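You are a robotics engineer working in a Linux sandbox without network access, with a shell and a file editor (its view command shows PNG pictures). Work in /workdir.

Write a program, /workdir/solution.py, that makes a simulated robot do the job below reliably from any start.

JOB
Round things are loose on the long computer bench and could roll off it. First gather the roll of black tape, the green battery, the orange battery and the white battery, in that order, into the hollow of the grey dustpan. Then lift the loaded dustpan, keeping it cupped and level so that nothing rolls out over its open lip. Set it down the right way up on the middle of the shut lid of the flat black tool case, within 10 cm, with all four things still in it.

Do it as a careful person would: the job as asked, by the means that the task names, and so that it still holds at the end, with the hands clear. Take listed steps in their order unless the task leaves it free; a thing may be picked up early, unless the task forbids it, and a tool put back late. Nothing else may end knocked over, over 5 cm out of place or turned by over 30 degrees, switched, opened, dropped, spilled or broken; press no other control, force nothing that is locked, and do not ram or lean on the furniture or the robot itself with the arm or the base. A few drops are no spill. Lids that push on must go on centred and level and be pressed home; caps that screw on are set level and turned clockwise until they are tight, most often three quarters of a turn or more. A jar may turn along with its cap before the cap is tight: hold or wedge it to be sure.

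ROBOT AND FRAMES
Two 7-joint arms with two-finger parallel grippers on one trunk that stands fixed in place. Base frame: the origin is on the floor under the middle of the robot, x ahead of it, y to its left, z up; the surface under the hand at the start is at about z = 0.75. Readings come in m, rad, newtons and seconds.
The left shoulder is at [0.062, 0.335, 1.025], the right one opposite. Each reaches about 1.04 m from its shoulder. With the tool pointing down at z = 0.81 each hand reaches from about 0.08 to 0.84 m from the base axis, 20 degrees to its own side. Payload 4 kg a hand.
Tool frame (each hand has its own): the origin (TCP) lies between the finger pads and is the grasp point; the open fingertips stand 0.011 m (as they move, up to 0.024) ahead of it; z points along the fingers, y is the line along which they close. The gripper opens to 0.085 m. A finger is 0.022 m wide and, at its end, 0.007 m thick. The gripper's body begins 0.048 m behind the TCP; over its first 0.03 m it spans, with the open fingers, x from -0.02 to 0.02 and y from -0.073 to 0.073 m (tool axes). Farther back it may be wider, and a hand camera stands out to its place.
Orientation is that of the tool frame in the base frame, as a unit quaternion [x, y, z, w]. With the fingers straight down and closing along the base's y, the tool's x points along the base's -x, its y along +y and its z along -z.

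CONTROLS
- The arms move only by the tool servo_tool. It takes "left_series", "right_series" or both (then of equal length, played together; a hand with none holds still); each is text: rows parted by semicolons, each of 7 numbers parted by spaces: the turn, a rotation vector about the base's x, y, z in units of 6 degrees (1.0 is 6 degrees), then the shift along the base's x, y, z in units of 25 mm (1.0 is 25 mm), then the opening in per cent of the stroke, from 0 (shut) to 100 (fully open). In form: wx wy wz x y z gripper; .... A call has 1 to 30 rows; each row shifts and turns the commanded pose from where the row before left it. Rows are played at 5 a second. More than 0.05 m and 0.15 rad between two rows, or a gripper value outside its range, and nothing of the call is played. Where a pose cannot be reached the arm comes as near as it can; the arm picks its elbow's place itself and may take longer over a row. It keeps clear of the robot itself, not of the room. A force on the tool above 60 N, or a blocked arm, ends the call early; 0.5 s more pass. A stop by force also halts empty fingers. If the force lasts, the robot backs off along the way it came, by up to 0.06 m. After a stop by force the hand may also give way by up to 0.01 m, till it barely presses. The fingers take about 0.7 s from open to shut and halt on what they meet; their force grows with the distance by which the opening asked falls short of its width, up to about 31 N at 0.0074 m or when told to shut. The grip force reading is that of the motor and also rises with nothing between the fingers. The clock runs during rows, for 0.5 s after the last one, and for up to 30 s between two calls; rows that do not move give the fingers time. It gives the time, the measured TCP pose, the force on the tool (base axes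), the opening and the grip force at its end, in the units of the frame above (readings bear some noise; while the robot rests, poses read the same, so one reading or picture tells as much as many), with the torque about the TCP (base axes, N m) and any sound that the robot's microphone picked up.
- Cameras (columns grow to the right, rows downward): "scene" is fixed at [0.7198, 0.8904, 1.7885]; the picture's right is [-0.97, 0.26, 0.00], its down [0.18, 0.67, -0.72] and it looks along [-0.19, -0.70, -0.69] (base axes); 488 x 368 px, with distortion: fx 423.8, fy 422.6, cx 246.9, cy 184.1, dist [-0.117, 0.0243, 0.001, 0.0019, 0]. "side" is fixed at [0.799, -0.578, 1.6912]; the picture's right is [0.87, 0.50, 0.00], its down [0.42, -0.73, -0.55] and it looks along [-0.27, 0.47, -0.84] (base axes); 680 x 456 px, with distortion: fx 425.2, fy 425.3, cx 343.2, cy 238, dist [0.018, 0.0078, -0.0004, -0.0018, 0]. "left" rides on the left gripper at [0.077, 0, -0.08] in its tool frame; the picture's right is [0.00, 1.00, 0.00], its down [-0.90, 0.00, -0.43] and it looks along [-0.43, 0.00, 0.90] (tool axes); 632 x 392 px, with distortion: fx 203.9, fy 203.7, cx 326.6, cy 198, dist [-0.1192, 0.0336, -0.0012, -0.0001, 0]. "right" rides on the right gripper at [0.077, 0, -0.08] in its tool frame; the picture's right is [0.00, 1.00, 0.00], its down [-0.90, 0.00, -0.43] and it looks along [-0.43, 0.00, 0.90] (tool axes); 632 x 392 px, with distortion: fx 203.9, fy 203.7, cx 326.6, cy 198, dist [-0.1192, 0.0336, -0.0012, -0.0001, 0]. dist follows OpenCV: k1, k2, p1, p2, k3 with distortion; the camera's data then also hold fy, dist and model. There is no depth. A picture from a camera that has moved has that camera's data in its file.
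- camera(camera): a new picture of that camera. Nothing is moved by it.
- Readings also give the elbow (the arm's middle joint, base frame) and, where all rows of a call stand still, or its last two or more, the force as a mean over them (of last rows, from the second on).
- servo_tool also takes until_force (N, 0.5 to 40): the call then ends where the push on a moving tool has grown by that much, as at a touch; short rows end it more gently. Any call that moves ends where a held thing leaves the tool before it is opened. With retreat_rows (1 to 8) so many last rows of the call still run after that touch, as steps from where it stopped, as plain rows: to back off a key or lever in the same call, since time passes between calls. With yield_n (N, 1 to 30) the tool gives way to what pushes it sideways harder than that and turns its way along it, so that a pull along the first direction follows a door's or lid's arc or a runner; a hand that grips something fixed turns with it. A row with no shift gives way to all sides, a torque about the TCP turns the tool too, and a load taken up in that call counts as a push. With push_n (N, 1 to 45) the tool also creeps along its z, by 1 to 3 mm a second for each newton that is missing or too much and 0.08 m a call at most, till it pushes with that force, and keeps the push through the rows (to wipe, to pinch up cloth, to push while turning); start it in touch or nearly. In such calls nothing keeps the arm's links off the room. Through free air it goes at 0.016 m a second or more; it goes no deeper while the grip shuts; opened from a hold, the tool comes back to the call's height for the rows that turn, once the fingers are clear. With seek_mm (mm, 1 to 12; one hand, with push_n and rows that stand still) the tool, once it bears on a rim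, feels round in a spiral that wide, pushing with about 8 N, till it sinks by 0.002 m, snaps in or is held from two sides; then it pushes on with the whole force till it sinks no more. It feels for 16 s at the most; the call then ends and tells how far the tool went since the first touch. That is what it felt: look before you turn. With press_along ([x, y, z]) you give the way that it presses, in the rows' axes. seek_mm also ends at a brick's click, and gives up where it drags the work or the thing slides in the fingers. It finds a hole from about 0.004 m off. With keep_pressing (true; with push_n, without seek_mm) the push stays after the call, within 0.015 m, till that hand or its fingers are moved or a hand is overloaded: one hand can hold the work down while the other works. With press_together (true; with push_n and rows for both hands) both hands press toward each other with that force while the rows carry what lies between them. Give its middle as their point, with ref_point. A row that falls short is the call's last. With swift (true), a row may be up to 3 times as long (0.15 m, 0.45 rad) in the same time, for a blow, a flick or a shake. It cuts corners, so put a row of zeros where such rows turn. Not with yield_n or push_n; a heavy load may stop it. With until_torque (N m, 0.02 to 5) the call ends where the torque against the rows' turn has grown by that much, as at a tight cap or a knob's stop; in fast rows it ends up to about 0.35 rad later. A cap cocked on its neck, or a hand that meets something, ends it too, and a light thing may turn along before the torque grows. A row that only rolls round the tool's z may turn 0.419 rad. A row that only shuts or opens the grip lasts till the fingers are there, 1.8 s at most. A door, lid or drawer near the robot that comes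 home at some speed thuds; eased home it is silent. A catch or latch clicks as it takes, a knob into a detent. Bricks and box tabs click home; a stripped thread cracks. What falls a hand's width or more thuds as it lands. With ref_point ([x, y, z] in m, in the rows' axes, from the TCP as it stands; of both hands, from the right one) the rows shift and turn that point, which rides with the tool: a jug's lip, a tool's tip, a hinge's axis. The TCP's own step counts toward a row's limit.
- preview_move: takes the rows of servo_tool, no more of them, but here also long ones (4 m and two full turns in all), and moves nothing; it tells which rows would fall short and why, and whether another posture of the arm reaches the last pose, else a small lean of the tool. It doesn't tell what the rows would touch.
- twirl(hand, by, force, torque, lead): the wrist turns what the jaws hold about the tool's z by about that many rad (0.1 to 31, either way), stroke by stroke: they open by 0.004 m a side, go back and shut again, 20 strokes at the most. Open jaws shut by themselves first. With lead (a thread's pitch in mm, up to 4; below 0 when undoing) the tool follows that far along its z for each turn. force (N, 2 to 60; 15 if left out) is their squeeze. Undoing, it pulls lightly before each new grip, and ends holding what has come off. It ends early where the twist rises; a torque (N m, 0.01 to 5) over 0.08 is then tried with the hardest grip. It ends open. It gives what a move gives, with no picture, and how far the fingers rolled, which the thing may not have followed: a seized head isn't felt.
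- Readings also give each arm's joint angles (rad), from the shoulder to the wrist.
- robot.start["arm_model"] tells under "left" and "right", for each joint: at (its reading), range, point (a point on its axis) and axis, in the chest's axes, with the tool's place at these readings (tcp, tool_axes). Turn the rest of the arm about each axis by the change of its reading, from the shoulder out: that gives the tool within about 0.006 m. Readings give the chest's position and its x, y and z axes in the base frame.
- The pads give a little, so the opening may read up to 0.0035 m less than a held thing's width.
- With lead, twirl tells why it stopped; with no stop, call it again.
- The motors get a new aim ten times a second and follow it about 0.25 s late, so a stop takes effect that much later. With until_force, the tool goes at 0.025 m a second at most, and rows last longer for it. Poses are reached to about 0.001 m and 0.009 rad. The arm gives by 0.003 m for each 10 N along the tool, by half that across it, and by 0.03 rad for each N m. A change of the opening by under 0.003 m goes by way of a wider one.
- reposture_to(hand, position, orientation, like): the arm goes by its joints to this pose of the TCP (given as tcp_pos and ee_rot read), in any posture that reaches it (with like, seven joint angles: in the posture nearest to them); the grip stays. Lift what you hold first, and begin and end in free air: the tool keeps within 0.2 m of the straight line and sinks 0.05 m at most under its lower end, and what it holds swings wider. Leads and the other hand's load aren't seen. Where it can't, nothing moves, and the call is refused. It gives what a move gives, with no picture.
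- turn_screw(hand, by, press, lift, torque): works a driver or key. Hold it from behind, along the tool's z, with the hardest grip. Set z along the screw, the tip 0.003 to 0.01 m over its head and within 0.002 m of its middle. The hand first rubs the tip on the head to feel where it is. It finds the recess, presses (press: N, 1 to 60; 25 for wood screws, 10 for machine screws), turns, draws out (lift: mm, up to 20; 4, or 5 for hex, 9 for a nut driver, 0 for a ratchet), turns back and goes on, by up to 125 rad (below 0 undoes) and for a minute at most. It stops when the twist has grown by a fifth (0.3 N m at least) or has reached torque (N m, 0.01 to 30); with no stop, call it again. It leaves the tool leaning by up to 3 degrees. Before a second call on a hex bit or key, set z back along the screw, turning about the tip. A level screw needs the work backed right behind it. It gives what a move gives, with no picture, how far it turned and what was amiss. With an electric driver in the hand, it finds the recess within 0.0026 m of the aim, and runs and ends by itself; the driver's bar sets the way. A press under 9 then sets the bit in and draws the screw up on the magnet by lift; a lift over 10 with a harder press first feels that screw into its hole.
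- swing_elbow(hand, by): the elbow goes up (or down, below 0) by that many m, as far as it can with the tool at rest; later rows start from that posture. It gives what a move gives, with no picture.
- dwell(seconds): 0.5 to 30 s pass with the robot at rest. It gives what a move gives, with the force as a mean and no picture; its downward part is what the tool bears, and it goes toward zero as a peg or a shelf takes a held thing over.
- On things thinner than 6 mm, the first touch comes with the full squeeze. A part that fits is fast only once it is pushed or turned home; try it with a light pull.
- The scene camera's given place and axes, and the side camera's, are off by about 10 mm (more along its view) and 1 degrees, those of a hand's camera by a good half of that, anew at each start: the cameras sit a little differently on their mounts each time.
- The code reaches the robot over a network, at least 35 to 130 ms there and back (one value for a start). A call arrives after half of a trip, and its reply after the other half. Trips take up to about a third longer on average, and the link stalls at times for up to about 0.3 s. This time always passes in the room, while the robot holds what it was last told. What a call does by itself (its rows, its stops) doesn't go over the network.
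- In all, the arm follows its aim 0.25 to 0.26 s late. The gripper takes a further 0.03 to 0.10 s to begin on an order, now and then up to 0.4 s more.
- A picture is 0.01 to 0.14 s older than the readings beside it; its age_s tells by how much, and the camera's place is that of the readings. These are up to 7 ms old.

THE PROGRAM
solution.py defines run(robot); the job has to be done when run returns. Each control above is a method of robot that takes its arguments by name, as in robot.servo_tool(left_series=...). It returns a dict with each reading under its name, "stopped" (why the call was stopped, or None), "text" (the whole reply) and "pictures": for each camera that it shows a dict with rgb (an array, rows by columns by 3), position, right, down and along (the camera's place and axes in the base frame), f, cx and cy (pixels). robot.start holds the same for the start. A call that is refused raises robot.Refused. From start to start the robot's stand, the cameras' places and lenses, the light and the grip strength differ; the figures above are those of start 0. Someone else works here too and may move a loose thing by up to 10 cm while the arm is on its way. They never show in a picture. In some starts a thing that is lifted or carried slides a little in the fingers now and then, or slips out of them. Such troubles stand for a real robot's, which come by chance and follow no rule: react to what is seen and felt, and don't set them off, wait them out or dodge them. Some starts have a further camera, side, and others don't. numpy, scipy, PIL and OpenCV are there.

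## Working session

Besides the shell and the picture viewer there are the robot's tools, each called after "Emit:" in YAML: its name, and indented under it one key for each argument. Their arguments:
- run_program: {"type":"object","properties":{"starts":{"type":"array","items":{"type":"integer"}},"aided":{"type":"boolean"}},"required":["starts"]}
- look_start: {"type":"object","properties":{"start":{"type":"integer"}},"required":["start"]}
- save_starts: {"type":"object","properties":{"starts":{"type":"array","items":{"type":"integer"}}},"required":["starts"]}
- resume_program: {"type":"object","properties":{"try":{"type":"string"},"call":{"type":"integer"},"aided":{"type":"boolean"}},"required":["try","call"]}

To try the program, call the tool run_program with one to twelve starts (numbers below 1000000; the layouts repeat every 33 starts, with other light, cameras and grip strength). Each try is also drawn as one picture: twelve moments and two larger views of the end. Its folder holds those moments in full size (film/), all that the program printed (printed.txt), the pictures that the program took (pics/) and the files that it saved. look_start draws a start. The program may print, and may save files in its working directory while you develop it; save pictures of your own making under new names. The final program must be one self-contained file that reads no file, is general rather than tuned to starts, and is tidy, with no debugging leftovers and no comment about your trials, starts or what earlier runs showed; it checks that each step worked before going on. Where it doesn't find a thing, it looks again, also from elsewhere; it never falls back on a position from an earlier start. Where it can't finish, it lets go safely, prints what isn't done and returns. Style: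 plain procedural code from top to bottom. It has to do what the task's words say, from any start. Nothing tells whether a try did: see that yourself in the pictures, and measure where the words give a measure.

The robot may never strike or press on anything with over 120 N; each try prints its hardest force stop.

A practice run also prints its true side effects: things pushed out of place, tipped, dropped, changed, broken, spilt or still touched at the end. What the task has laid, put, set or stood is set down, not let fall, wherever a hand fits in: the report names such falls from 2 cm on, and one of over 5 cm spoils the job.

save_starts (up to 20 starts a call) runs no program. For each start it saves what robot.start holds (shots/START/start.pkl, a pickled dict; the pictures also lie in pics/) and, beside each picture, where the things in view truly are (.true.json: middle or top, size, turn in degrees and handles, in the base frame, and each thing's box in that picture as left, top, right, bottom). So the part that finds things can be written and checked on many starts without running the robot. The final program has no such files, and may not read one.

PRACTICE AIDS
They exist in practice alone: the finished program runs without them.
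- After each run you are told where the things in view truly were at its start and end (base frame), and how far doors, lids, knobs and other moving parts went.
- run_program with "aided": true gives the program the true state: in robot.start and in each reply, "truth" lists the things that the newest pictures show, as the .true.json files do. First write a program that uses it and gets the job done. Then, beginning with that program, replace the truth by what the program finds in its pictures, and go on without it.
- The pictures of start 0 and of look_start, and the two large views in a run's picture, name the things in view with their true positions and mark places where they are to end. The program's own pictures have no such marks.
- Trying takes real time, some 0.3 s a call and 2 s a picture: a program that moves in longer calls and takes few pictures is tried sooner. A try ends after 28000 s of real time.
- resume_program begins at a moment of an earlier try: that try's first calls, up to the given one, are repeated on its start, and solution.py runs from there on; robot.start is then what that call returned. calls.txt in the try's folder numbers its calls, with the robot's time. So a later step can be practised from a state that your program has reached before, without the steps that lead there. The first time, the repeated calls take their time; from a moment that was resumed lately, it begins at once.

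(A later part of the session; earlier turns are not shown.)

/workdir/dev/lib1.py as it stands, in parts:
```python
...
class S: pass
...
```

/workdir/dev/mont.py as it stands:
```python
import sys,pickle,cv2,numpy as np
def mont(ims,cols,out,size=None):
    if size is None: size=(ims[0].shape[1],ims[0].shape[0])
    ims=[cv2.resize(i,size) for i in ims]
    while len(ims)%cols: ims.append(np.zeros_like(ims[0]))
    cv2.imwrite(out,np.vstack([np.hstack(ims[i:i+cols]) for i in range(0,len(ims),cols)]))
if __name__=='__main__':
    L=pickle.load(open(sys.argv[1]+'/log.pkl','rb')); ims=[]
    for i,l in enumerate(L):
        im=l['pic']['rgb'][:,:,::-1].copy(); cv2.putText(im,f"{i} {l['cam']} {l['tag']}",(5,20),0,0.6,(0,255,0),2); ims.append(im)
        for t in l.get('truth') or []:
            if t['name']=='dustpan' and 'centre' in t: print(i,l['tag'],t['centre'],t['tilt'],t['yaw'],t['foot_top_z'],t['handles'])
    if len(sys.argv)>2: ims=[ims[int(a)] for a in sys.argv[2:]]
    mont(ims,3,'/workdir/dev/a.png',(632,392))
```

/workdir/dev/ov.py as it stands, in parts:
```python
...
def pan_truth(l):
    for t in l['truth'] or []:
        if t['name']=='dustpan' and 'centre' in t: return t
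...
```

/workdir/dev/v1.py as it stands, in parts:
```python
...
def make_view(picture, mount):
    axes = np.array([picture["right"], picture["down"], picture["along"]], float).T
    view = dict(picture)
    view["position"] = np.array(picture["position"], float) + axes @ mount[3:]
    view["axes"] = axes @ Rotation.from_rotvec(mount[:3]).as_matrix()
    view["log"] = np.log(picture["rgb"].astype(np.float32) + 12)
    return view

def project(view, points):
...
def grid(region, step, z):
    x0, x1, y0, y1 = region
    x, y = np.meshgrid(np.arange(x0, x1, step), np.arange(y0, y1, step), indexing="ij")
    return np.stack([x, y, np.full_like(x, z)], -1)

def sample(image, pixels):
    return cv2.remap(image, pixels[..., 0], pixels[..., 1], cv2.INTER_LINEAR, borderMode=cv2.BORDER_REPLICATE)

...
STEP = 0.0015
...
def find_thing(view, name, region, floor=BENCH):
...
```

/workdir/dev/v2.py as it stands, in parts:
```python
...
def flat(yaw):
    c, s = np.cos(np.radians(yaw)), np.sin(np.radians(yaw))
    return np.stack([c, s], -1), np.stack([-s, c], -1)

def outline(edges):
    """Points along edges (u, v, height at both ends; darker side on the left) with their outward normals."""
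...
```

View /workdir/dev/a.png

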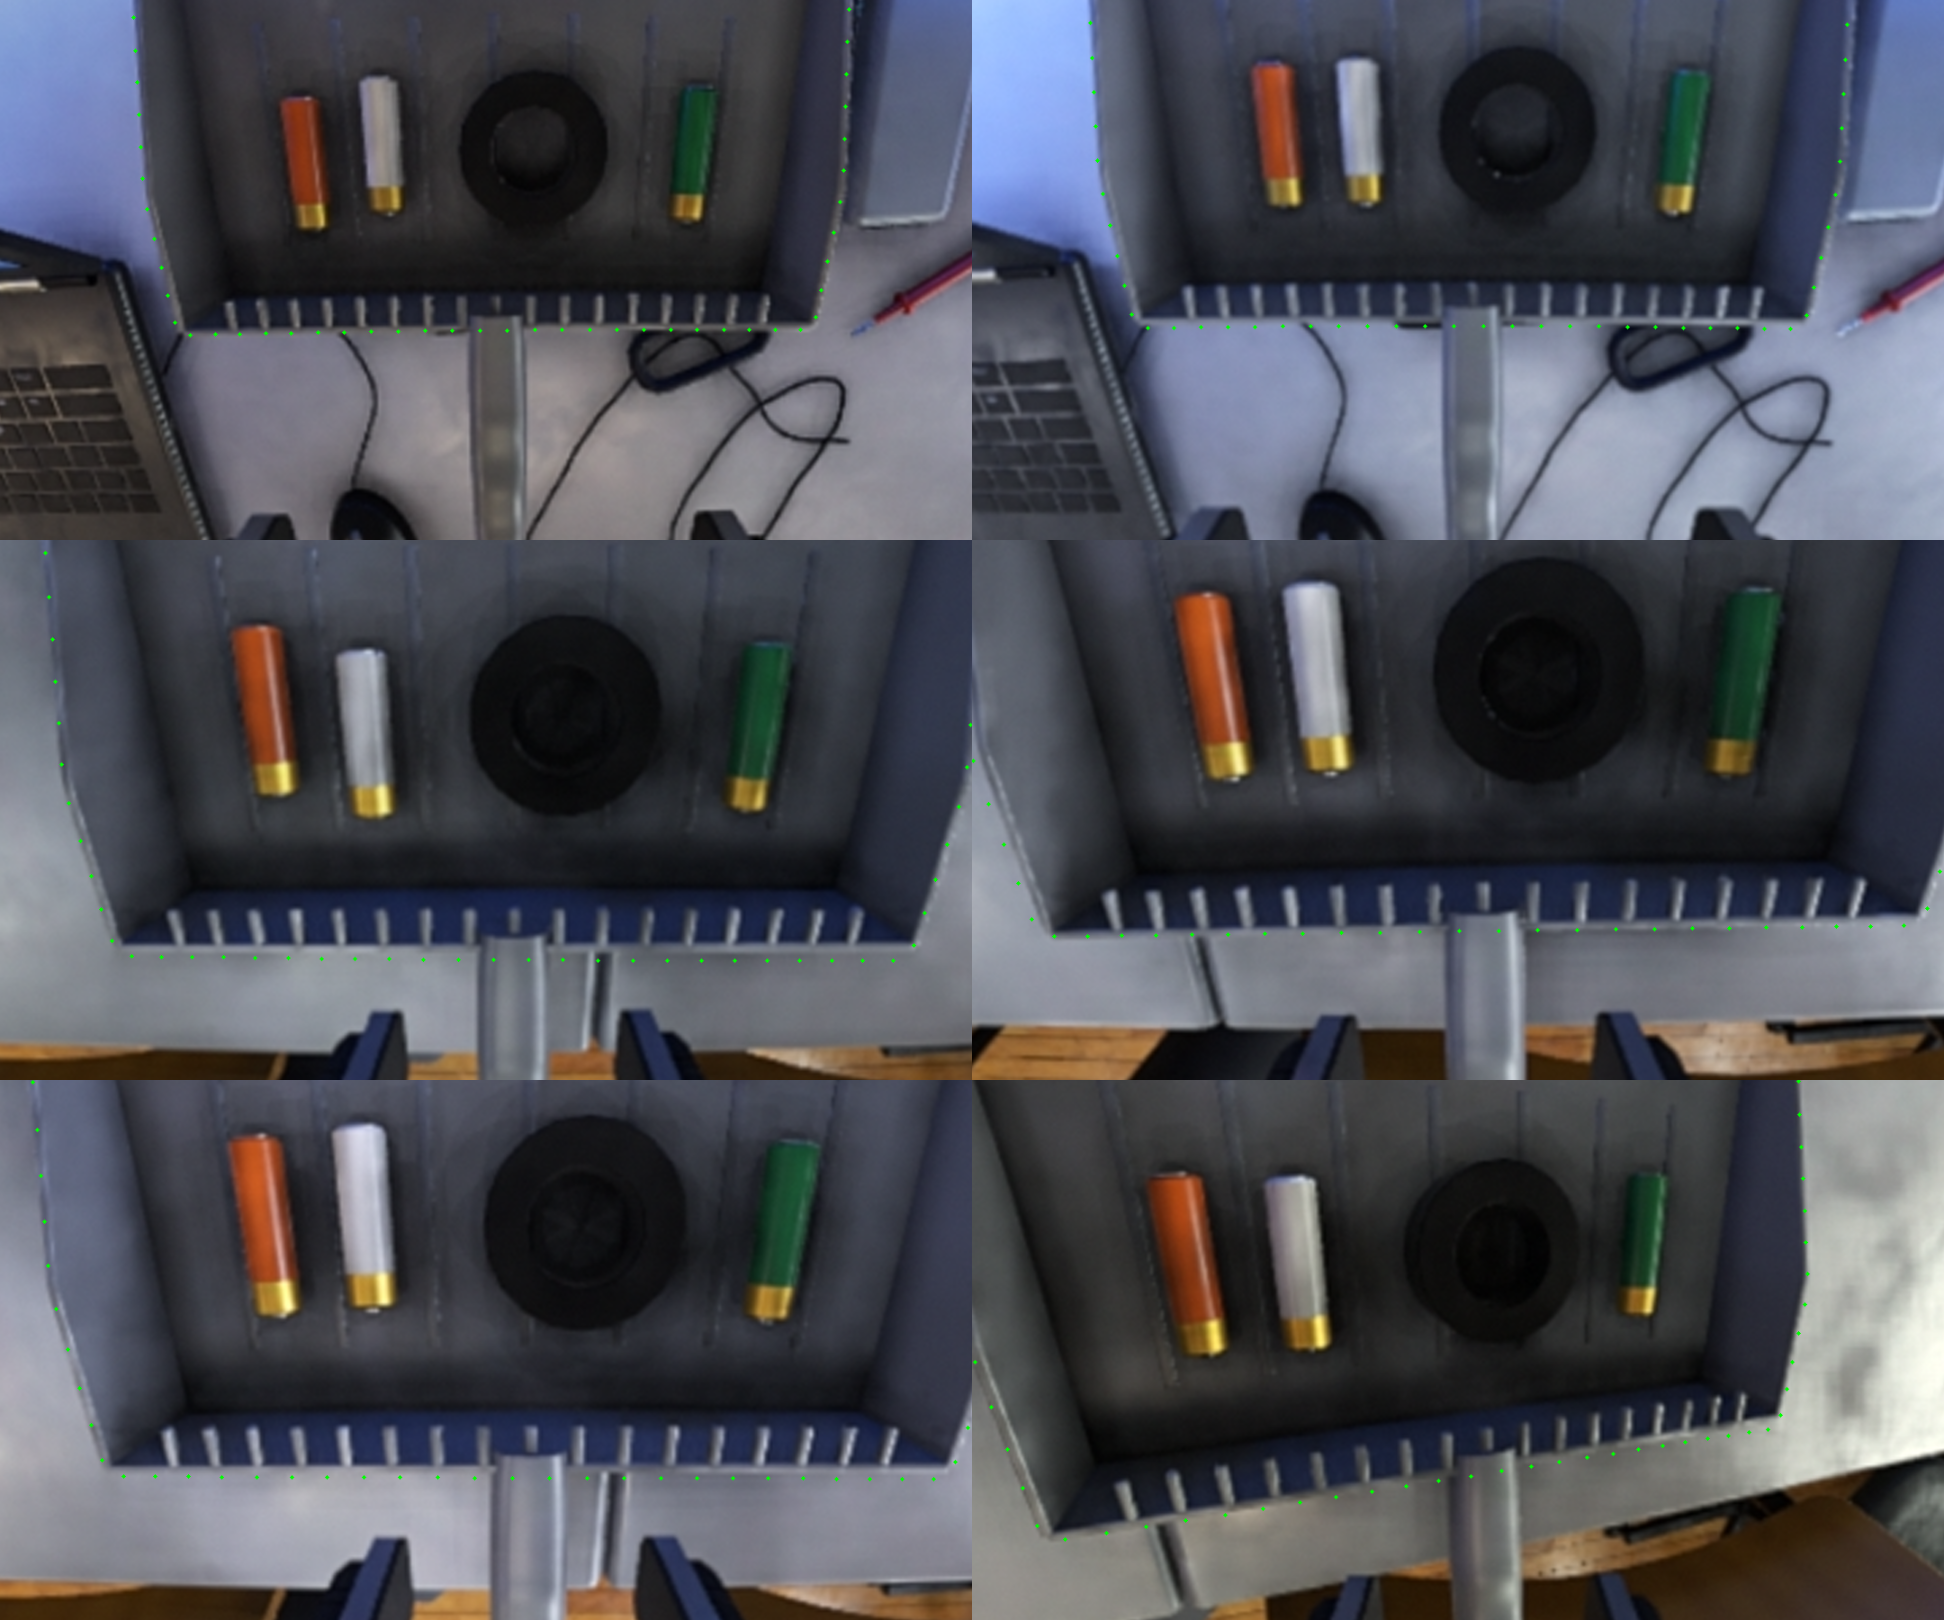

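```bash
cd /workdir && cat > dev/t4.py <<'E'
import sys,pickle,time; sys.path.insert(0,'dev')
from v2 import *
import v2
from ov import pan_truth
np.set_printoptions(precision=2,suppress=True,linewidth=200)
runs=['003_start0','004_start1','004_start3','004_start4','004_start5','004_start6']
def model(L,W,H,LIP,K,U0,P,TW,HL):
    ring=[(U0,-W,H),(K,-W,H),(L,-W,HL),(L,W,HL),(K,W,H),(U0,W,H)]
    rows=list(outline([*zip(ring,ring[1:]),((LIP,W,0.003),(LIP,-W,0.003))]))
    for k in range(-8,9):
        if abs(k)>1:
            s=np.sign(k); rows+=[[U0,(k+s*0.5)*P,H,-1,0],[0.007,k*P+s*TW,H,0,-s]]
    return np.array(rows)
V=[]
for run in runs:
    L=pickle.load(open(f'runs/{run}/cal.pkl','rb'))
    for i,l in enumerate(L):
        t=pan_truth(l)
        if t is None or t['tilt']>1 or not(i==7 or l['tag'].startswith(('above i','above w','pan','pre','left pan','end'))): continue
        v=make_view(l['pic'],l['mount']); v['grey']=cv2.GaussianBlur(v["log"][..., :2].mean(2), (0, 0), 0.7)
        a,_=flat(t['yaw']); V.append((run,l['tag'],v,np.r_[t['centre'][:2]-a*0.046,t['yaw']],t['foot_top_z'][0]))
def score(view,shape,poses,floor,scale=0):
    ahead, left = (axis[:, None] for axis in flat(poses[:, 2]))
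    places = poses[:, None, :2] + ahead * shape[:, :1] + left * shape[:, 1:2]
    normals = ahead * shape[:, 3:4] + left * shape[:, 4:5]
    facing = (((view["position"][:2] - places) * normals).sum(-1) > 0)&(shape[:,0]!=0.007)
    heights = floor + np.where(facing, 0, shape[:, 2])[..., None]
    offset = normals * max(0.008 * scale, 0.0015)
    inner, seen = project(view, np.concatenate([places - offset, heights], -1))
    outer, _ = project(view, np.concatenate([places + offset, heights], -1))
    contrast = np.tanh((sample(view['grey'], outer) - sample(view['grey'], inner)) / 0.4) * seen
    return contrast.sum(1) / np.maximum(seen.sum(1), 0.7 * len(shape))
A=np.array(list(itertools.product(np.arange(-4,4.1,1)*1e-3,np.arange(-3,3.1,1)*1e-3,(-0.3,0,0.3,0.6))))
def total(g,show=False):
    m=model(**g); S=[];E=[]
    for run,tag,v,o,f in V:
        s=score(v,m,o+A,f); S.append(s.max()); E.append(A[s.argmax()]*[1e3,1e3,1])
    if show:
        for tag in sorted({x[1] for x in V}):
            k=[i for i,x in enumerate(V) if x[1]==tag]; print(tag,np.array(E)[k].mean(0),np.array(E)[k].std(0),np.array(S)[k].min().round(2))
    return np.mean(S)
g=dict(L=0.2155,W=0.121,H=0.049,LIP=0.171,K=0.052,U0=0.002,P=0.01275,TW=0.0013,HL=0.001)
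best=total(g,True); print(best)
for rnd in range(3):
    for k,d in (('P',5e-5),('H',1e-3),('W',5e-4),('LIP',1e-3),('L',1e-3),('K',3e-3),('TW',3e-4),('HL',1e-3)):
        for s in (1,-1):
            while True:
                h=dict(g); h[k]+=s*d; t=total(h)
                if t>best: best,g=t,h
                else: break
    print(best,{k:round(v,5) for k,v in g.items()},flush=True)
total(g,True)
E
python3 dev/t4.py
```

```text
above insulating tape [-0.5  -0.17  0.35] [1.38 1.21 0.27] 0.44
above white cell [-1.    0.67  0.15] [1.   1.11 0.15] 0.45
end [0.33 0.   0.6 ] [0.47 0.82 0.  ] 0.42
left pan [1.33 0.   0.1 ] [1.25 0.82 0.37] 0.43
pan [1.   0.33 0.53] [0.94 0.94 0.12] 0.68
pre [ 1.11 -0.44  0.57] [1.2  0.96 0.09] 0.35
survey [0.17 1.33 0.55] [0.69 0.47 0.11] 0.67
0.5689595831011339
0.6193035816736343 {'L': 0.2145, 'W': 0.12, 'H': 0.047, 'LIP': 0.171, 'K': 0.058, 'U0': 0.002, 'P': 0.01255, 'TW': 0.0019, 'HL': 0.001}
0.620905743773072 {'L': 0.2145, 'W': 0.1195, 'H': 0.047, 'LIP': 0.17, 'K': 0.058, 'U0': 0.002, 'P': 0.01255, 'TW': 0.0019, 'HL': 0.0}
0.620905743773072 {'L': 0.2145, 'W': 0.1195, 'H': 0.047, 'LIP': 0.17, 'K': 0.058, 'U0': 0.002, 'P': 0.01255, 'TW': 0.0019, 'HL': 0.0}
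above insulating tape [ 0.67 -0.17  0.  ] [1.25 0.69 0.  ] 0.5
above white cell [ 0.   -0.83  0.25] [1.   1.67 0.21] 0.47
end [ 0.67 -0.67  0.6 ] [0.94 0.47 0.  ] 0.51
left pan [ 1.33 -0.67 -0.2 ] [1.25 1.25 0.14] 0.52
pan [ 1.67 -0.89  0.2 ] [0.94 1.1  0.24] 0.76
pre [ 0.44 -1.22  0.17] [0.83 0.79 0.32] 0.49
survey [ 1.   -0.33  0.2 ] [0.82 0.75 0.14] 0.65
```

```bash
cd /workdir && cat > dev/t5.py <<'E'
import sys,pickle,time; sys.path.insert(0,'dev')
from v1 import *
np.set_printoptions(precision=3,suppress=True,linewidth=200)
runs=['003_start0','004_start1','004_start3','004_start4','004_start5','004_start6']
N={'tape':'insulating tape','green':'green cell','orange':'orange cell','white':'white cell'}
for run in runs:
    L=pickle.load(open(f'runs/{run}/cal.pkl','rb'))
    for i,l in enumerate(L):
        if not(i in(5,7) or l['tag'] in('pan','end','left pan')): continue
        v=make_view(l['pic'],l['mount']); T={t['name']:t for t in l['truth'] if 'centre' in t}
        if i<8: reg=(0.345,0.70,-0.6,0.3); fl=0.75
        else:
            c=T['dustpan']['centre']; reg=(c[0]-0.03,c[0]+0.12,c[1]-0.11,c[1]+0.11); fl=T['dustpan']['foot_top_z'][0]+0.003
        out=f'{run} {i} {l["tag"]:8}'
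        for n in N:
            if N[n] not in T: continue
            p,a,s,S,maps=find_thing(v,n,reg,fl); P=grid(reg,STEP,0)[:S.shape[0],:S.shape[1]]; S=S[:P.shape[0],:P.shape[1]]
            d=np.linalg.norm(P[...,:2]-T[N[n]]['centre'][:2],axis=2); far=np.where(d>0.035,S,-1); k=np.unravel_index(far.argmax(),far.shape)
            out+=f' | {n} {S[d<0.012].max() if (d<0.012).any() else -1:.2f} {far.max():.2f}'+(f' {P[k][:2]}' if far.max()>0.25 else '')
        print(out,flush=True)
E
python3 dev/t5.py
```

```text
003_start0 5 survey   | tape 0.77 0.32 [ 0.395 -0.162] | green 0.76 0.00 | orange 0.82 0.04 | white 0.68 0.30 [ 0.387 -0.198]
003_start0 7 survey   | tape 0.71 0.48 [0.645 0.163] | green 0.76 0.01 | orange 0.83 0.02 | white 0.67 0.53 [ 0.386 -0.171]
003_start0 29 pan      | tape 0.76 0.25 | green 0.84 0.02 | orange 0.78 0.14 | white 0.76 0.54 [ 0.433 -0.45 ]
003_start0 38 end      | tape 0.34 0.09 | green 0.00 0.03 | orange 0.78 0.35 [0.492 0.34 ] | white 0.64 0.39 [0.533 0.178]
004_start1 5 survey   | tape 0.67 0.43 [ 0.587 -0.195] | green 0.77 0.05 | orange 0.84 0.02 | white 0.74 0.61 [ 0.345 -0.173]
004_start1 7 survey   | tape 0.65 0.44 [ 0.588 -0.197] | green 0.75 0.00 | orange 0.80 0.04 | white 0.75 0.53 [ 0.381 -0.081]
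004_start1 16 pan      | tape 0.88 0.28 [ 0.412 -0.188] | green 0.85 0.00 | orange 0.83 0.12 | white 0.71 0.65 [ 0.432 -0.348]
004_start1 24 end      | tape 0.85 0.22 | green 0.88 0.02 | orange 0.90 0.10 | white 0.77 0.69 [0.725 0.351]
004_start3 5 survey   | tape 0.75 0.43 [ 0.588 -0.294] | green 0.75 0.02 | orange 0.81 0.00 | white 0.61 0.43 [ 0.345 -0.095]
004_start3 7 survey   | tape 0.73 0.52 [0.647 0.163] | green 0.71 0.01 | orange 0.81 0.00 | white 0.67 0.49 [ 0.381 -0.182]
004_start3 16 pan      | tape 0.81 0.31 [ 0.412 -0.501] | green 0.87 0.00 | orange 0.80 0.07 | white 0.76 0.70 [ 0.43  -0.448]
004_start3 20 left pan | tape 0.95 0.35 [ 0.42  -0.142] | green 0.89 0.02 | orange 0.83 0.07 | white 0.80 0.69 [ 0.44  -0.308]
004_start3 21 pan      | tape 0.87 0.36 [ 0.42  -0.146] | green 0.86 0.03 | orange 0.83 0.09 | white 0.78 0.70 [ 0.443 -0.308]
004_start4 5 survey   | tape 0.64 0.45 [ 0.587 -0.194] | green 0.75 0.09 | orange 0.82 0.01 | white 0.73 0.49 [ 0.348 -0.173]
004_start4 7 survey   | tape 0.66 0.44 [ 0.588 -0.195] | green 0.74 0.00 | orange 0.79 0.04 | white 0.74 0.53 [ 0.383 -0.081]
004_start4 16 pan      | tape 0.88 0.32 [ 0.412 -0.186] | green 0.86 0.02 | orange 0.86 0.08 | white 0.68 0.70 [ 0.43  -0.347]
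004_start4 24 end      | tape 0.82 0.20 | green 0.88 0.00 | orange 0.90 0.08 | white 0.80 0.63 [0.726 0.357]
004_start5 5 survey   | tape 0.70 0.43 [ 0.588 -0.245] | green 0.71 0.07 | orange 0.84 0.00 | white 0.63 0.46 [ 0.345 -0.083]
004_start5 7 survey   | tape 0.69 0.44 [ 0.587 -0.248] | green 0.76 0.00 | orange 0.83 0.02 | white 0.73 0.41 [ 0.383 -0.129]
004_start5 16 pan      | tape 0.83 0.33 [ 0.412 -0.451] | green 0.87 0.00 | orange 0.81 0.09 | white 0.72 0.70 [ 0.43  -0.398]
004_start5 20 left pan | tape 0.97 0.34 [ 0.423 -0.094] | green 0.88 0.01 | orange 0.86 0.07 | white 0.79 0.64 [ 0.443 -0.261]
004_start5 21 pan      | tape 0.93 0.35 [ 0.423 -0.099] | green 0.85 0.01 | orange 0.84 0.09 | white 0.75 0.65 [ 0.443 -0.262]
004_start5 29 end      | tape 0.90 0.24 | green 0.86 0.00 | orange 0.90 0.08 | white 0.81 0.65 [0.726 0.298]
004_start6 5 survey   | tape 0.79 0.43 [ 0.59  -0.293] | green 0.73 0.00 | orange 0.80 0.03 | white 0.52 0.41 [ 0.345 -0.096]
004_start6 7 survey   | tape 0.74 0.49 [0.65  0.168] | green 0.71 0.00 | orange 0.81 0.03 | white 0.60 0.43 [ 0.383 -0.176]
004_start6 16 pan      | tape 0.80 0.35 [ 0.412 -0.501] | green 0.87 0.00 | orange 0.80 0.10 | white 0.65 0.68 [ 0.433 -0.445]
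004_start6 20 left pan | tape 0.96 0.35 [ 0.424 -0.362] | green 0.89 0.05 | orange 0.83 0.10 | white 0.73 0.68 [ 0.445 -0.308]
004_start6 21 pan      | tape 0.93 0.33 [ 0.422 -0.149] | green 0.87 0.03 | orange 0.84 0.09 | white 0.72 0.63 [ 0.445 -0.308]
004_start6 29 end      | tape 0.00 0.12 | green 0.00 0.01 | orange 0.00 0.17 | white 0.08 0.00
```

```bash
cd /workdir && cat > dev/p1.py <<'E'
"""Gather the tape and the three batteries into the dustpan and set the pan on the tool case."""
import itertools

import cv2
import numpy as np
from scipy.optimize import least_squares
from scipy.spatial.transform import Rotation

LEFT, RIGHT = "left", "right"
TAPE, GREEN, ORANGE, WHITE = THINGS = ("black tape", "green battery", "orange battery", "white battery")

# Sizes in m. A pose on the bench is (x, y, yaw in degrees). The pan's origin is on the bench under the
# root of its handle; u runs from there to the lip and v to the left.
BENCH = 0.75
LID = BENCH + 0.078
CASE_LENGTH, CASE_WIDTH = 0.22, 0.21
PAN_LENGTH, PAN_WIDTH, PAN_WALL, PAN_FLOOR = 0.2155, 0.239, 0.047, 0.003
PAN_HOLLOW, PAN_KINK, PAN_TOOTH_PITCH, HANDLE_LENGTH = 0.171, 0.059, 0.01255, 0.126
TAPE_RADIUS, TAPE_HEIGHT = 0.028, 0.019
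CELL_RADIUS, CELL_LENGTH = 0.007, 0.05
PIXEL = 0.0015


# ---------------------------------------------------------------- geometry

def ramp(value, low, high):
    return np.clip((value - low) / (high - low), 0, 1)


def heading(yaw):
    """Unit vectors ahead and to the left for this yaw."""
    c, s = np.cos(np.radians(yaw)), np.sin(np.radians(yaw))
    return np.stack([c, s], -1), np.stack([-s, c], -1)


def on_bench(pose, u, v):
    ahead, left = heading(pose[2])
    return pose[:2] + u * ahead + v * left


def in_frame(pose, place):
    ahead, left = heading(pose[2])
    return (place[..., :2] - pose[:2]) @ np.stack([ahead, left], -1)


def around(place, reach):
    return np.array([place[0] - reach, place[0] + reach, place[1] - reach, place[1] + reach])


def grid(region, z):
    x, y = np.meshgrid(np.arange(region[0], region[1], PIXEL), np.arange(region[2], region[3], PIXEL), indexing="ij")
    return np.stack([x, y, np.full_like(x, z)], -1)


def search(score, low, high, step, seeds=8):
    """The best three parameters between low and high, and their score: a grid, then ever finer grids."""
    axes = [np.arange(a, b + s / 2, s) for a, b, s in zip(low, high, step)]
    nodes = np.stack(np.meshgrid(*axes), -1).reshape(-1, 3)
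    values = np.concatenate([score(part, 1.0) for part in np.array_split(nodes, len(nodes) // 500 + 1)])
    offsets = np.array(list(itertools.product(range(-2, 3), repeat=3))) * step
    results = []
    for _ in range(seeds):
        best = nodes[values.argmax()]
        values[(abs(nodes - best) < 1.5 * np.array(step)).all(1)] = -np.inf
        for scale in (0.5, 0.25, 0.12, 0.06, 0.03):
            near = score(best + offsets * scale, scale)
            best = best + offsets[near.argmax()] * scale
        results.append((best, near.max()))
    return max(results, key=lambda result: result[1])


# ---------------------------------------------------------------- cameras

def make_view(picture, mount):
    """A picture with its camera's place corrected by the mount's turn and shift."""
    axes = np.array([picture["right"], picture["down"], picture["along"]], float).T
    view = dict(picture)
    view["position"] = np.array(picture["position"], float) + axes @ mount[3:]
    view["axes"] = axes @ Rotation.from_rotvec(mount[:3]).as_matrix()
    view["log"] = np.log(picture["rgb"].astype(np.float32) + 12)
    return view


def sample(view, image, points):
    """The image's values at these points of the room, and which of them are in sight above the fingers."""
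    local = (points - view["position"]) @ view["axes"]
    depth = np.maximum(local[..., 2], 1e-3)
    x, y = np.clip(local[..., 0] / depth, -2, 2), np.clip(local[..., 1] / depth, -2, 2)
    k1, k2, p1, p2, k3 = view["dist"][:5]
    r2 = x * x + y * y
    gain = 1 + r2 * (k1 + r2 * (k2 + r2 * k3))
    column = view["f"] * (x * gain + 2 * p1 * x * y + p2 * (r2 + 2 * x * x)) + view["cx"]
    row = view["fy"] * (y * gain + p1 * (r2 + 2 * y * y) + 2 * p2 * x * y) + view["cy"]
    seen = (depth > 0.02) & (abs(x) < 1.4) & (y < 0.16) & (row > 2) & (column > 2) & (column < image.shape[1] - 3)
    values = cv2.remap(image, column.astype(np.float32), row.astype(np.float32), cv2.INTER_LINEAR,
                       borderMode=cv2.BORDER_REPLICATE)
    return values, seen


def detail(grey, fine, broad):
    return cv2.GaussianBlur(grey, (0, 0), fine) - cv2.GaussianBlur(grey, (0, 0), broad)


def match_features(views, points, window, levels):
    """For each pair of views, the rays (in camera axes) to the features that both show on the bench."""
    plans, masks, pairs = [], [], []
    for view in views:
        grey, seen = sample(view, view["log"].mean(2), points)
        plans.append(np.clip(128 + 150 * detail(grey, 0.8, 6), 0, 255).astype(np.uint8))
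        masks.append(cv2.erode(seen.astype(np.uint8), np.ones((15, 15), np.uint8)))
    for i, j in itertools.permutations(range(len(views)), 2):
        a = cv2.goodFeaturesToTrack(plans[i], 200, 0.02, 6, mask=masks[i] & masks[j], blockSize=7)
        if a is None:
            continue
        options = dict(winSize=(window, window), maxLevel=levels)
        b, found, error = cv2.calcOpticalFlowPyrLK(plans[i], plans[j], a, None, **options)
        back, _, _ = cv2.calcOpticalFlowPyrLK(plans[j], plans[i], b, None, **options)
        good = (found[:, 0] > 0) & (np.linalg.norm(back - a, axis=2)[:, 0] < 0.5) & (error[:, 0] < 14)
        places = [points[0, 0] + np.c_[p[good, 0, ::-1] * PIXEL, np.zeros(good.sum())] for p in (a, b)]
        pairs.append((i, j, *[(p - views[k]["position"]) @ views[k]["axes"] for k, p in zip((i, j), places)]))
    return pairs


def calibrate(pictures, region):
    """The turn and shift of a hand camera on its mount that make its pictures of the bench agree."""
    level = BENCH + 0.004
    spread = np.array([0.01] * 3 + [0.006] * 3)
    mount = np.zeros(6)
    given = [make_view(picture, mount) for picture in pictures]

    def mismatch(trial, pairs):
        turn = Rotation.from_rotvec(trial[:3]).as_matrix()
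        errors = [trial / spread]
        for i, j, a, b in pairs:
            a, b = a @ (given[i]["axes"] @ turn).T, b @ (given[j]["axes"] @ turn).T
            a, b = a / -a[:, 2:], b / -b[:, 2:]
            p, q = (given[k]["position"] + given[k]["axes"] @ trial[3:] for k in (i, j))
            gap = (p + a * (p[2] - level) - q - b * (q[2] - level))[:, :2]
            parallax = (a - b)[:, :2]
            size = np.linalg.norm(parallax, axis=1) + 1e-6
            errors.append((gap[:, 0] * parallax[:, 1] - gap[:, 1] * parallax[:, 0]) / size / 0.0005)
            errors.append((gap * parallax).sum(1) / size ** 2 / 0.004)
        return np.concatenate(errors)

    for window, levels in ((21, 2), (13, 0), (11, 0)):
        pairs = match_features([make_view(picture, mount) for picture in pictures], grid(region, level), window, levels)
        mount = least_squares(mismatch, mount, args=(pairs,), loss="cauchy", x_scale=spread,
                              f_scale=4 if levels else 1).x
    return mount


# ---------------------------------------------------------------- finding things

def likeness(view, points):
    """Plan maps of how much each place looks like each thing's coat, or like a battery's gold cap."""
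    image, seen = sample(view, view["log"], points)
    coarse = np.clip(image[::3, ::3] * 72 - 178, 0, 255).astype(np.uint8)
    ground = (cv2.medianBlur(coarse, 25).astype(np.float32) + 178.5) / 72
    ground = cv2.resize(cv2.GaussianBlur(ground, (0, 0), 1.5), image.shape[1::-1])
    r, g, b = np.moveaxis(image - ground, 2, 0)
    maps = {
        TAPE: ramp(-(r + g + b) / 3, 0.25, 0.6),
        GREEN: ramp(g - np.maximum(r, b - 0.15), 0.1, 0.35),
        ORANGE: ramp(r - g, 0.25, 0.5) * ramp(g - b, -0.15, 0.05),
        WHITE: np.clip((np.minimum(np.minimum(r, g), b + 0.05) + 0.1) / 0.25, -0.5, 3),
        "gold": ramp(np.minimum(r, g) - b, 0.15, 0.45) * ramp(r - g, 0.65, 0.4) * ramp(r - g, -0.1, 0.05),
    }
    return {name: (image * seen).astype(np.float32) for name, image in maps.items()}, seen


def mean_under(image, mask):
    return cv2.filter2D(image, -1, (mask / mask.sum()).astype(np.float32))


def strip(u, v, u0, u1, v0, v1):
    soft = PIXEL / 2
    return (ramp(u, u0 - soft, u0 + soft) * ramp(u, u1 + soft, u1 - soft)
            * ramp(v, v0 - soft, v0 + soft) * ramp(v, v1 + soft, v1 - soft))


def tape_scores(dark):
    """High where a ring is dark all the way round and its surroundings are not."""
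    x, y = np.meshgrid(*[np.arange(-29, 30) * PIXEL] * 2, indexing="ij")
    radius, sector = np.hypot(x, y), np.floor(np.arctan2(y, x) * 4 / np.pi) % 8
    ring = (radius > 0.017) & (radius < TAPE_RADIUS - 0.001)
    weakest = np.min([mean_under(dark, ring & (sector == k)) for k in range(8)], axis=0)
    outside = mean_under(dark, (radius > TAPE_RADIUS + 0.001) & (radius < 0.043))
    return [weakest - 1.2 * outside], [0.0]


def battery_scores(coat, gold):
    """For each yaw, high where a coated body stands out from both flanks and ends in a gold cap."""
    x, y = np.meshgrid(*[np.arange(-24, 25) * PIXEL] * 2, indexing="ij")
    end, r = CELL_LENGTH / 2, CELL_RADIUS
    scores, yaws = [], np.arange(0, 360, 6.0)
    for yaw in yaws:
        u, v = np.moveaxis(in_frame(np.array([0, 0, yaw]), np.stack([x, y], -1)), 2, 0)
        body = mean_under(coat, strip(u, v, -end, 0.012, -r + 0.001, r - 0.001))
        flanks = [mean_under(coat, strip(u, side * v, -end, 0.012, r, 2 * r)) for side in (-1, 1)]
        cap = strip(u, v, 0.013, end, -r, r)
        tip = mean_under(gold, cap) - mean_under(gold, strip(u, v, -end, end + r, -2 * r, 2 * r) * (1 - cap))
        scores.append(np.sqrt(np.tanh(1.3 * np.maximum(body - np.maximum(*flanks), 0)) * np.maximum(tip, 0)))
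    return scores, yaws


def find_things(view, region, floor=BENCH):
    """The poses of those of the four things that lie in this region of the view."""
    margin = 40
    points = grid(region + margin * PIXEL * np.array([-1, 1, -1, 1]), floor + 0.008)
    maps, seen = likeness(view, points)
    found = {}
    for name in THINGS:
        scores, yaws = tape_scores(maps[name]) if name == TAPE else battery_scores(maps[name], maps["gold"])
        whole = cv2.getStructuringElement(cv2.MORPH_ELLIPSE, (41, 41) if name == TAPE else (25, 25))
        scores = (np.array(scores) * cv2.erode(seen.astype(np.uint8), whole))[:, margin:-margin, margin:-margin]
        k, i, j = np.unravel_index(scores.argmax(), scores.shape)
        DEBUG[name] = (scores.max(0), points[margin:-margin, margin:-margin])
        if scores[k, i, j] > 0.4:
            found[name] = np.r_[points[i + margin, j + margin, :2], yaws[k]]
            if name != TAPE:
                u, v = np.moveaxis(in_frame(found[name], points), 2, 0)
                maps["gold"] *= 1 - strip(u, v, -0.03, 0.033, -0.012, 0.012)
    return found


def edge_rows(corners):
    """Rows of u, v, height and outward normal along a chain of edges whose darker side is on the left."""
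    rows = []
    for start, end in zip(np.array(corners), np.array(corners[1:])):
        du, dv, _ = end - start
        length = np.hypot(du, dv)
        count = round(length / 0.01)
        rows += [[*(start + (k + 0.5) / count * (end - start)), dv / length, -du / length, 1] for k in range(count)]
    return rows


def pan_outline():
    """The pan's walls, the step behind its dark lip, and the light teeth along its dark back wall."""
    half = PAN_WIDTH / 2
    side = [(0.003, half, PAN_WALL), (PAN_KINK, half, PAN_WALL), (PAN_LENGTH, half, 0)]
    rows = edge_rows([(u, -v, z) for u, v, z in side] + side[::-1])
    rows += edge_rows([(PAN_HOLLOW, half, PAN_FLOOR), (PAN_HOLLOW, -half, PAN_FLOOR)])
    for tooth, way in itertools.product(range(2, 9), (-1, 1)):
        rows.append([0.003, way * (tooth + 0.5) * PAN_TOOTH_PITCH, PAN_WALL, -1, 0, 1])
        rows.append([0.008, way * (tooth * PAN_TOOTH_PITCH + 0.0019), PAN_WALL, 0, -way, 0])
    return np.array(rows)


def case_outline():
    ring = [(-1, -1), (1, -1), (1, 1), (-1, 1), (-1, -1)]
    return np.array(edge_rows([(a * CASE_LENGTH / 2, b * CASE_WIDTH / 2, LID - BENCH - 0.002) for a, b in ring]))


def find_outline(view, outline, region, yaws, floor=BENCH):
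    """The pose at which an outline is dark within and light without, or None if it fits nowhere.

    A wall that faces the camera shows its foot against the bench, any other its top.
    """
    grey = cv2.GaussianBlur(view["log"][..., :2].mean(2), (0, 0), 0.7)
    u, v, top, normal_u, normal_v, is_wall = outline.T[..., None]

    def score(poses, scale):
        ahead, left = (axis[:, None] for axis in heading(poses[:, 2]))
        places = poses[:, None, :2] + ahead * u + left * v
        normals = ahead * normal_u + left * normal_v
        facing = ((view["position"][:2] - places) * normals).sum(-1, keepdims=True) * is_wall > 0
        heights = floor + np.where(facing, 0, top)
        offset = normals * max(0.008 * scale, 0.0015)
        inner, seen = sample(view, grey, np.concatenate([places - offset, heights], -1))
        outer, _ = sample(view, grey, np.concatenate([places + offset, heights], -1))
        return (np.tanh((outer - inner) / 0.4) * seen).sum(1) / np.maximum(seen.sum(1), 0.7 * len(outline))

    pose, value = search(score, (region[0], region[2], yaws[0]), (region[1], region[3], yaws[1]), (0.01, 0.01, 5))
    DEBUG["outline"] = value
    return pose if value > 0.33 else None


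def find_bench_edge(view):
    """The x of the bench's front edge, where the brown floor and chairs give way to its pale top."""
    points = grid((0.2, 0.5, -0.5, 0.2), BENCH)
    blue, seen = sample(view, view["log"][..., 2].copy(), points)
    rise = np.tanh((blue[4:] - blue[:-4]) / 0.8) * seen[:-4]
    return points[2 + rise.sum(1).argmax(), 0, 0]

DEBUG = {}
E
cat > dev/t5.py <<'E'
import sys,pickle,time; sys.path.insert(0,'dev')
from p1 import *
np.set_printoptions(precision=3,suppress=True,linewidth=200)
runs=['003_start0','004_start1','004_start3','004_start4','004_start5','004_start6']
N=dict(zip(THINGS,['insulating tape','green cell','orange cell','white cell']))
for run in runs:
    L=pickle.load(open(f'runs/{run}/cal.pkl','rb'))
    for i,l in enumerate(L):
        if not(i in(5,7) or l['tag'] in('pan','end') or l['tag'].startswith('over ')): continue
        v=make_view(l['pic'],l['mount']); T={t['name']:t for t in l['truth'] if 'centre' in t}
        if i<8: reg=(0.345,0.70,-0.6,0.3); fl=0.75
        elif l['tag'].startswith('over'): reg=around(l['state']['right_tcp_pos'],0.12); fl=0.75
        else:
            c=T['dustpan']['centre']; reg=(c[0]-0.03,c[0]+0.12,c[1]-0.11,c[1]+0.11); fl=T['dustpan']['foot_top_z'][0]+0.003
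        t0=time.time(); F=find_things(v,np.array(reg),fl)
        out=f'{run[-6:]} {i:2} {l["tag"][:8]:8}'
        for n in N:
            if N[n] not in T or l['tag'].startswith('over') and N[n] not in l['tag']: continue
            S,P=DEBUG[n]; c=T[N[n]]['centre'][:2]
            d=np.linalg.norm(P[...,:2]-c,axis=2); far=np.where(d>0.035,S,-1); k=np.unravel_index(far.argmax(),far.shape)
            out+=f' | {n[:1]} {S[d<0.012].max() if (d<0.012).any() else -1:.2f} {far.max():.2f}'+(f' {P[k][:2]}' if far.max()>0.3 else '')+(f' e{((F[n][:2]-c)*1e3).round()}' if n in F else '')
        print(out,f'{time.time()-t0:.1f}s',f'edge {find_bench_edge(v):.3f}' if i==7 else '',flush=True)
E
python3 dev/t5.py
```

```text
start0  5 survey   | b 0.79 0.00 e[-1. -0.] | g 0.73 0.00 e[-2. -2.] | o 0.77 0.22 e[-2. -0.] | w 0.79 0.23 e[-3. -2.] 8.4s 
start0  7 survey   | b 0.75 0.33 [ 0.588 -0.486] e[-4.  4.] | g 0.73 0.00 e[-2. -0.] | o 0.79 0.10 e[-0.  1.] | w 0.80 0.20 e[-3. -2.] 8.2s edge 0.410
start0  8 over ins | b 0.85 0.03 e[-0. -3.] 3.6s 
start0 13 over gre | g 0.74 0.01 e[-2. -4.] 3.6s 
start0 18 over ora | o 0.77 0.01 e[-2. -2.] 3.6s 
start0 23 over whi | w 0.74 0.16 e[-2. -3.] 3.7s 
start0 29 pan      | b 0.58 -0.00 e[ 6. -2.] | g 0.80 0.02 e[-0. -1.] | o 0.73 0.07 e[-0. -1.] | w 0.88 0.35 [ 0.432 -0.372] e[-2. -0.] 2.3s 
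start0 38 end      | b 0.32 0.00 | g 0.02 0.04 | o 0.73 0.37 [0.493 0.339] e[-12.  -5.] | w 0.65 0.25 e[-14.  -7.] 2.3s 
start1  5 survey   | b 0.71 0.35 [ 0.587 -0.191] e[-1.  5.] | g 0.77 0.06 e[-1.  0.] | o 0.81 0.15 e[-0.  0.] | w 0.82 0.47 [ 0.345 -0.173] e[-2. -1.] 8.5s 
start1  7 survey   | b 0.70 0.34 [ 0.588 -0.386] e[-2.  8.] | g 0.75 0.00 e[-1.  0.] | o 0.75 0.10 e[-0.  2.] | w 0.85 0.22 e[-2. -1.] 8.7s edge 0.412
start1  8 over ins | b 0.82 0.00 e[-6. -1.] 3.9s 
start1 10 over gre | g 0.74 0.01 e[-1. -3.] 4.0s 
start1 12 over ora | o 0.75 0.01 e[-1. -1.] 3.9s 
start1 14 over whi | w 0.78 0.11 e[-1. -2.] 3.9s 
start1 16 pan      | b 0.83 -0.00 e[ 2. -1.] | g 0.80 0.01 e[-1. -1.] | o 0.77 0.05 e[-1.  0.] | w 0.91 0.62 [ 0.433 -0.269] e[-3. -0.] 2.3s 
start1 24 end      | b 0.73 -0.00 e[ 2. -0.] | g 0.83 0.02 e[-3. -0.] | o 0.82 0.03 e[-2. -0.] | w 0.90 0.48 [0.726 0.429] e[-2. -1.] 2.3s 
start3  5 survey   | b 0.78 0.26 e[-1.  1.] | g 0.72 0.02 e[-1. -2.] | o 0.76 0.12 e[-0. -0.] | w 0.72 0.35 [ 0.345 -0.075] e[-2. -2.] 8.3s 
start3  7 survey   | b 0.76 0.33 [ 0.588 -0.294] e[-1.  1.] | g 0.70 0.02 e[-1. -2.] | o 0.78 0.09 e[ 1. -0.] | w 0.79 0.21 e[-2. -2.] 8.6s edge 0.412
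start3  8 over ins | b 0.81 0.00 e[-3. -2.] 3.9s 
start3 10 over gre | g 0.74 0.00 e[-1. -3.] 4.0s 
start3 12 over ora | o 0.76 0.01 e[-1. -2.] 4.1s 
start3 14 over whi | w 0.75 0.00 e[-1. -4.] 4.1s 
start3 16 pan      | b 0.74 -0.00 e[ 4. -2.] | g 0.82 0.00 e[-2. -2.] | o 0.74 0.05 e[-1. -3.] | w 0.91 0.55 [ 0.429 -0.371] e[-3. -2.] 2.5s 
start3 21 pan      | b 0.81 -0.00 e[ 5. -0.] | g 0.82 0.03 e[1. 1.] | o 0.75 0.07 e[1. 1.] | w 0.89 0.25 e[-0.  0.] 2.4s 
start4  5 survey   | b 0.68 0.32 [ 0.588 -0.189] e[1. 5.] | g 0.73 0.07 e[1. 2.] | o 0.79 0.11 e[1. 2.] | w 0.82 0.43 [ 0.347 -0.171] e[-2.  0.] 9.5s 
start4  7 survey   | b 0.70 0.33 [ 0.588 -0.191] e[-1.  6.] | g 0.74 0.00 e[1. 2.] | o 0.75 0.08 e[1. 3.] | w 0.83 0.18 e[-2.  0.] 9.7s edge 0.415
start4  8 over ins | b 0.84 0.00 e[-3.  0.] 4.5s 
start4 10 over gre | g 0.73 0.00 e[1. 0.] 4.4s 
start4 12 over ora | o 0.73 0.03 e[1. 1.] 4.4s 
start4 14 over whi | w 0.73 0.14 e[ 0. -1.] 4.5s 
start4 16 pan      | b 0.83 0.00 e[ 2. -2.] | g 0.81 0.02 e[-1.  2.] | o 0.79 0.03 e[-2. -0.] | w 0.86 0.48 [ 0.432 -0.269] e[-1.  0.] 2.5s 
start4 24 end      | b 0.72 -0.00 e[ 3. -0.] | g 0.83 0.00 e[-3.  0.] | o 0.83 0.05 e[-1.  0.] | w 0.89 0.30 e[-2.  0.] 2.4s 
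start5  5 survey   | b 0.74 0.33 [ 0.587 -0.242] e[-2.  4.] | g 0.69 0.09 e[-1. -1.] | o 0.80 0.13 e[-0.  1.] | w 0.74 0.37 [ 0.345 -0.062] e[-3. -1.] 8.8s 
start5  7 survey   | b 0.73 0.37 [ 0.587 -0.243] e[-2.  4.] | g 0.75 0.00 e[-1. -1.] | o 0.78 0.11 e[-0.  1.] | w 0.83 0.13 e[-3. -1.] 8.6s edge 0.412
start5  8 over ins | b 0.81 0.00 e[-6. -0.] 4.1s 
start5 10 over gre | g 0.75 0.00 e[-2. -2.] 4.2s 
start5 12 over ora | o 0.75 0.01 e[-0. -2.] 4.2s 
start5 14 over whi | w 0.75 0.15 e[ 0. -3.] 4.3s 
start5 16 pan      | b 0.73 0.00 e[ 2. -4.] | g 0.83 0.01 e[-2. -1.] | o 0.73 0.06 e[-2. -2.] | w 0.89 0.63 [ 0.432 -0.321] e[-1. -2.] 2.6s 
start5 21 pan      | b 0.83 -0.00 e[ 2. -2.] | g 0.81 0.02 e[-1. -1.] | o 0.77 0.08 e[0. 0.] | w 0.92 0.58 [ 0.444 -0.184] e[-1. -1.] 2.7s 
start5 29 end      | b 0.78 -0.00 e[ 2. -1.] | g 0.81 0.00 e[-1. -1.] | o 0.83 0.03 e[-1. -0.] | w 0.90 0.37 [0.728 0.375] e[-2. -1.] 2.7s 
start6  5 survey   | b 0.81 0.25 e[1. 4.] | g 0.72 0.01 e[-1.  1.] | o 0.77 0.13 e[1. 4.] | w 0.63 0.25 e[-0. -0.] 10.0s 
start6  7 survey   | b 0.76 0.32 [ 0.59  -0.485] e[-1.  6.] | g 0.69 0.00 e[1. 1.] | o 0.76 0.08 e[3. 4.] | w 0.70 0.16 e[-0. -0.] 9.1s edge 0.415
start6  8 over ins | b 0.79 0.00 e[-5.  0.] 4.1s 
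start6 10 over gre | g 0.72 0.00 e[-0. -2.] 4.0s 
start6 12 over ora | o 0.76 0.03 e[-1. -1.] 3.9s 
start6 14 over whi | w 0.69 0.00 e[ 2. -2.] 4.0s 
start6 16 pan      | b 0.74 -0.00 e[ 4. -1.] | g 0.81 0.00 e[-1.  1.] | o 0.77 0.08 e[1. 2.] | w 0.84 0.49 [ 0.435 -0.32 ] e[-1.  2.] 2.4s 
start6 21 pan      | b 0.84 -0.00 e[ 4. -0.] | g 0.82 0.03 e[0. 1.] | o 0.78 0.08 e[-0.  1.] | w 0.90 0.48 [ 0.445 -0.23 ] e[-1.  1.] 2.4s 
start6 29 end      | b -0.00 0.00 | g 0.00 0.06 | o 0.00 0.16 | w 0.13 0.00 2.4s 
```

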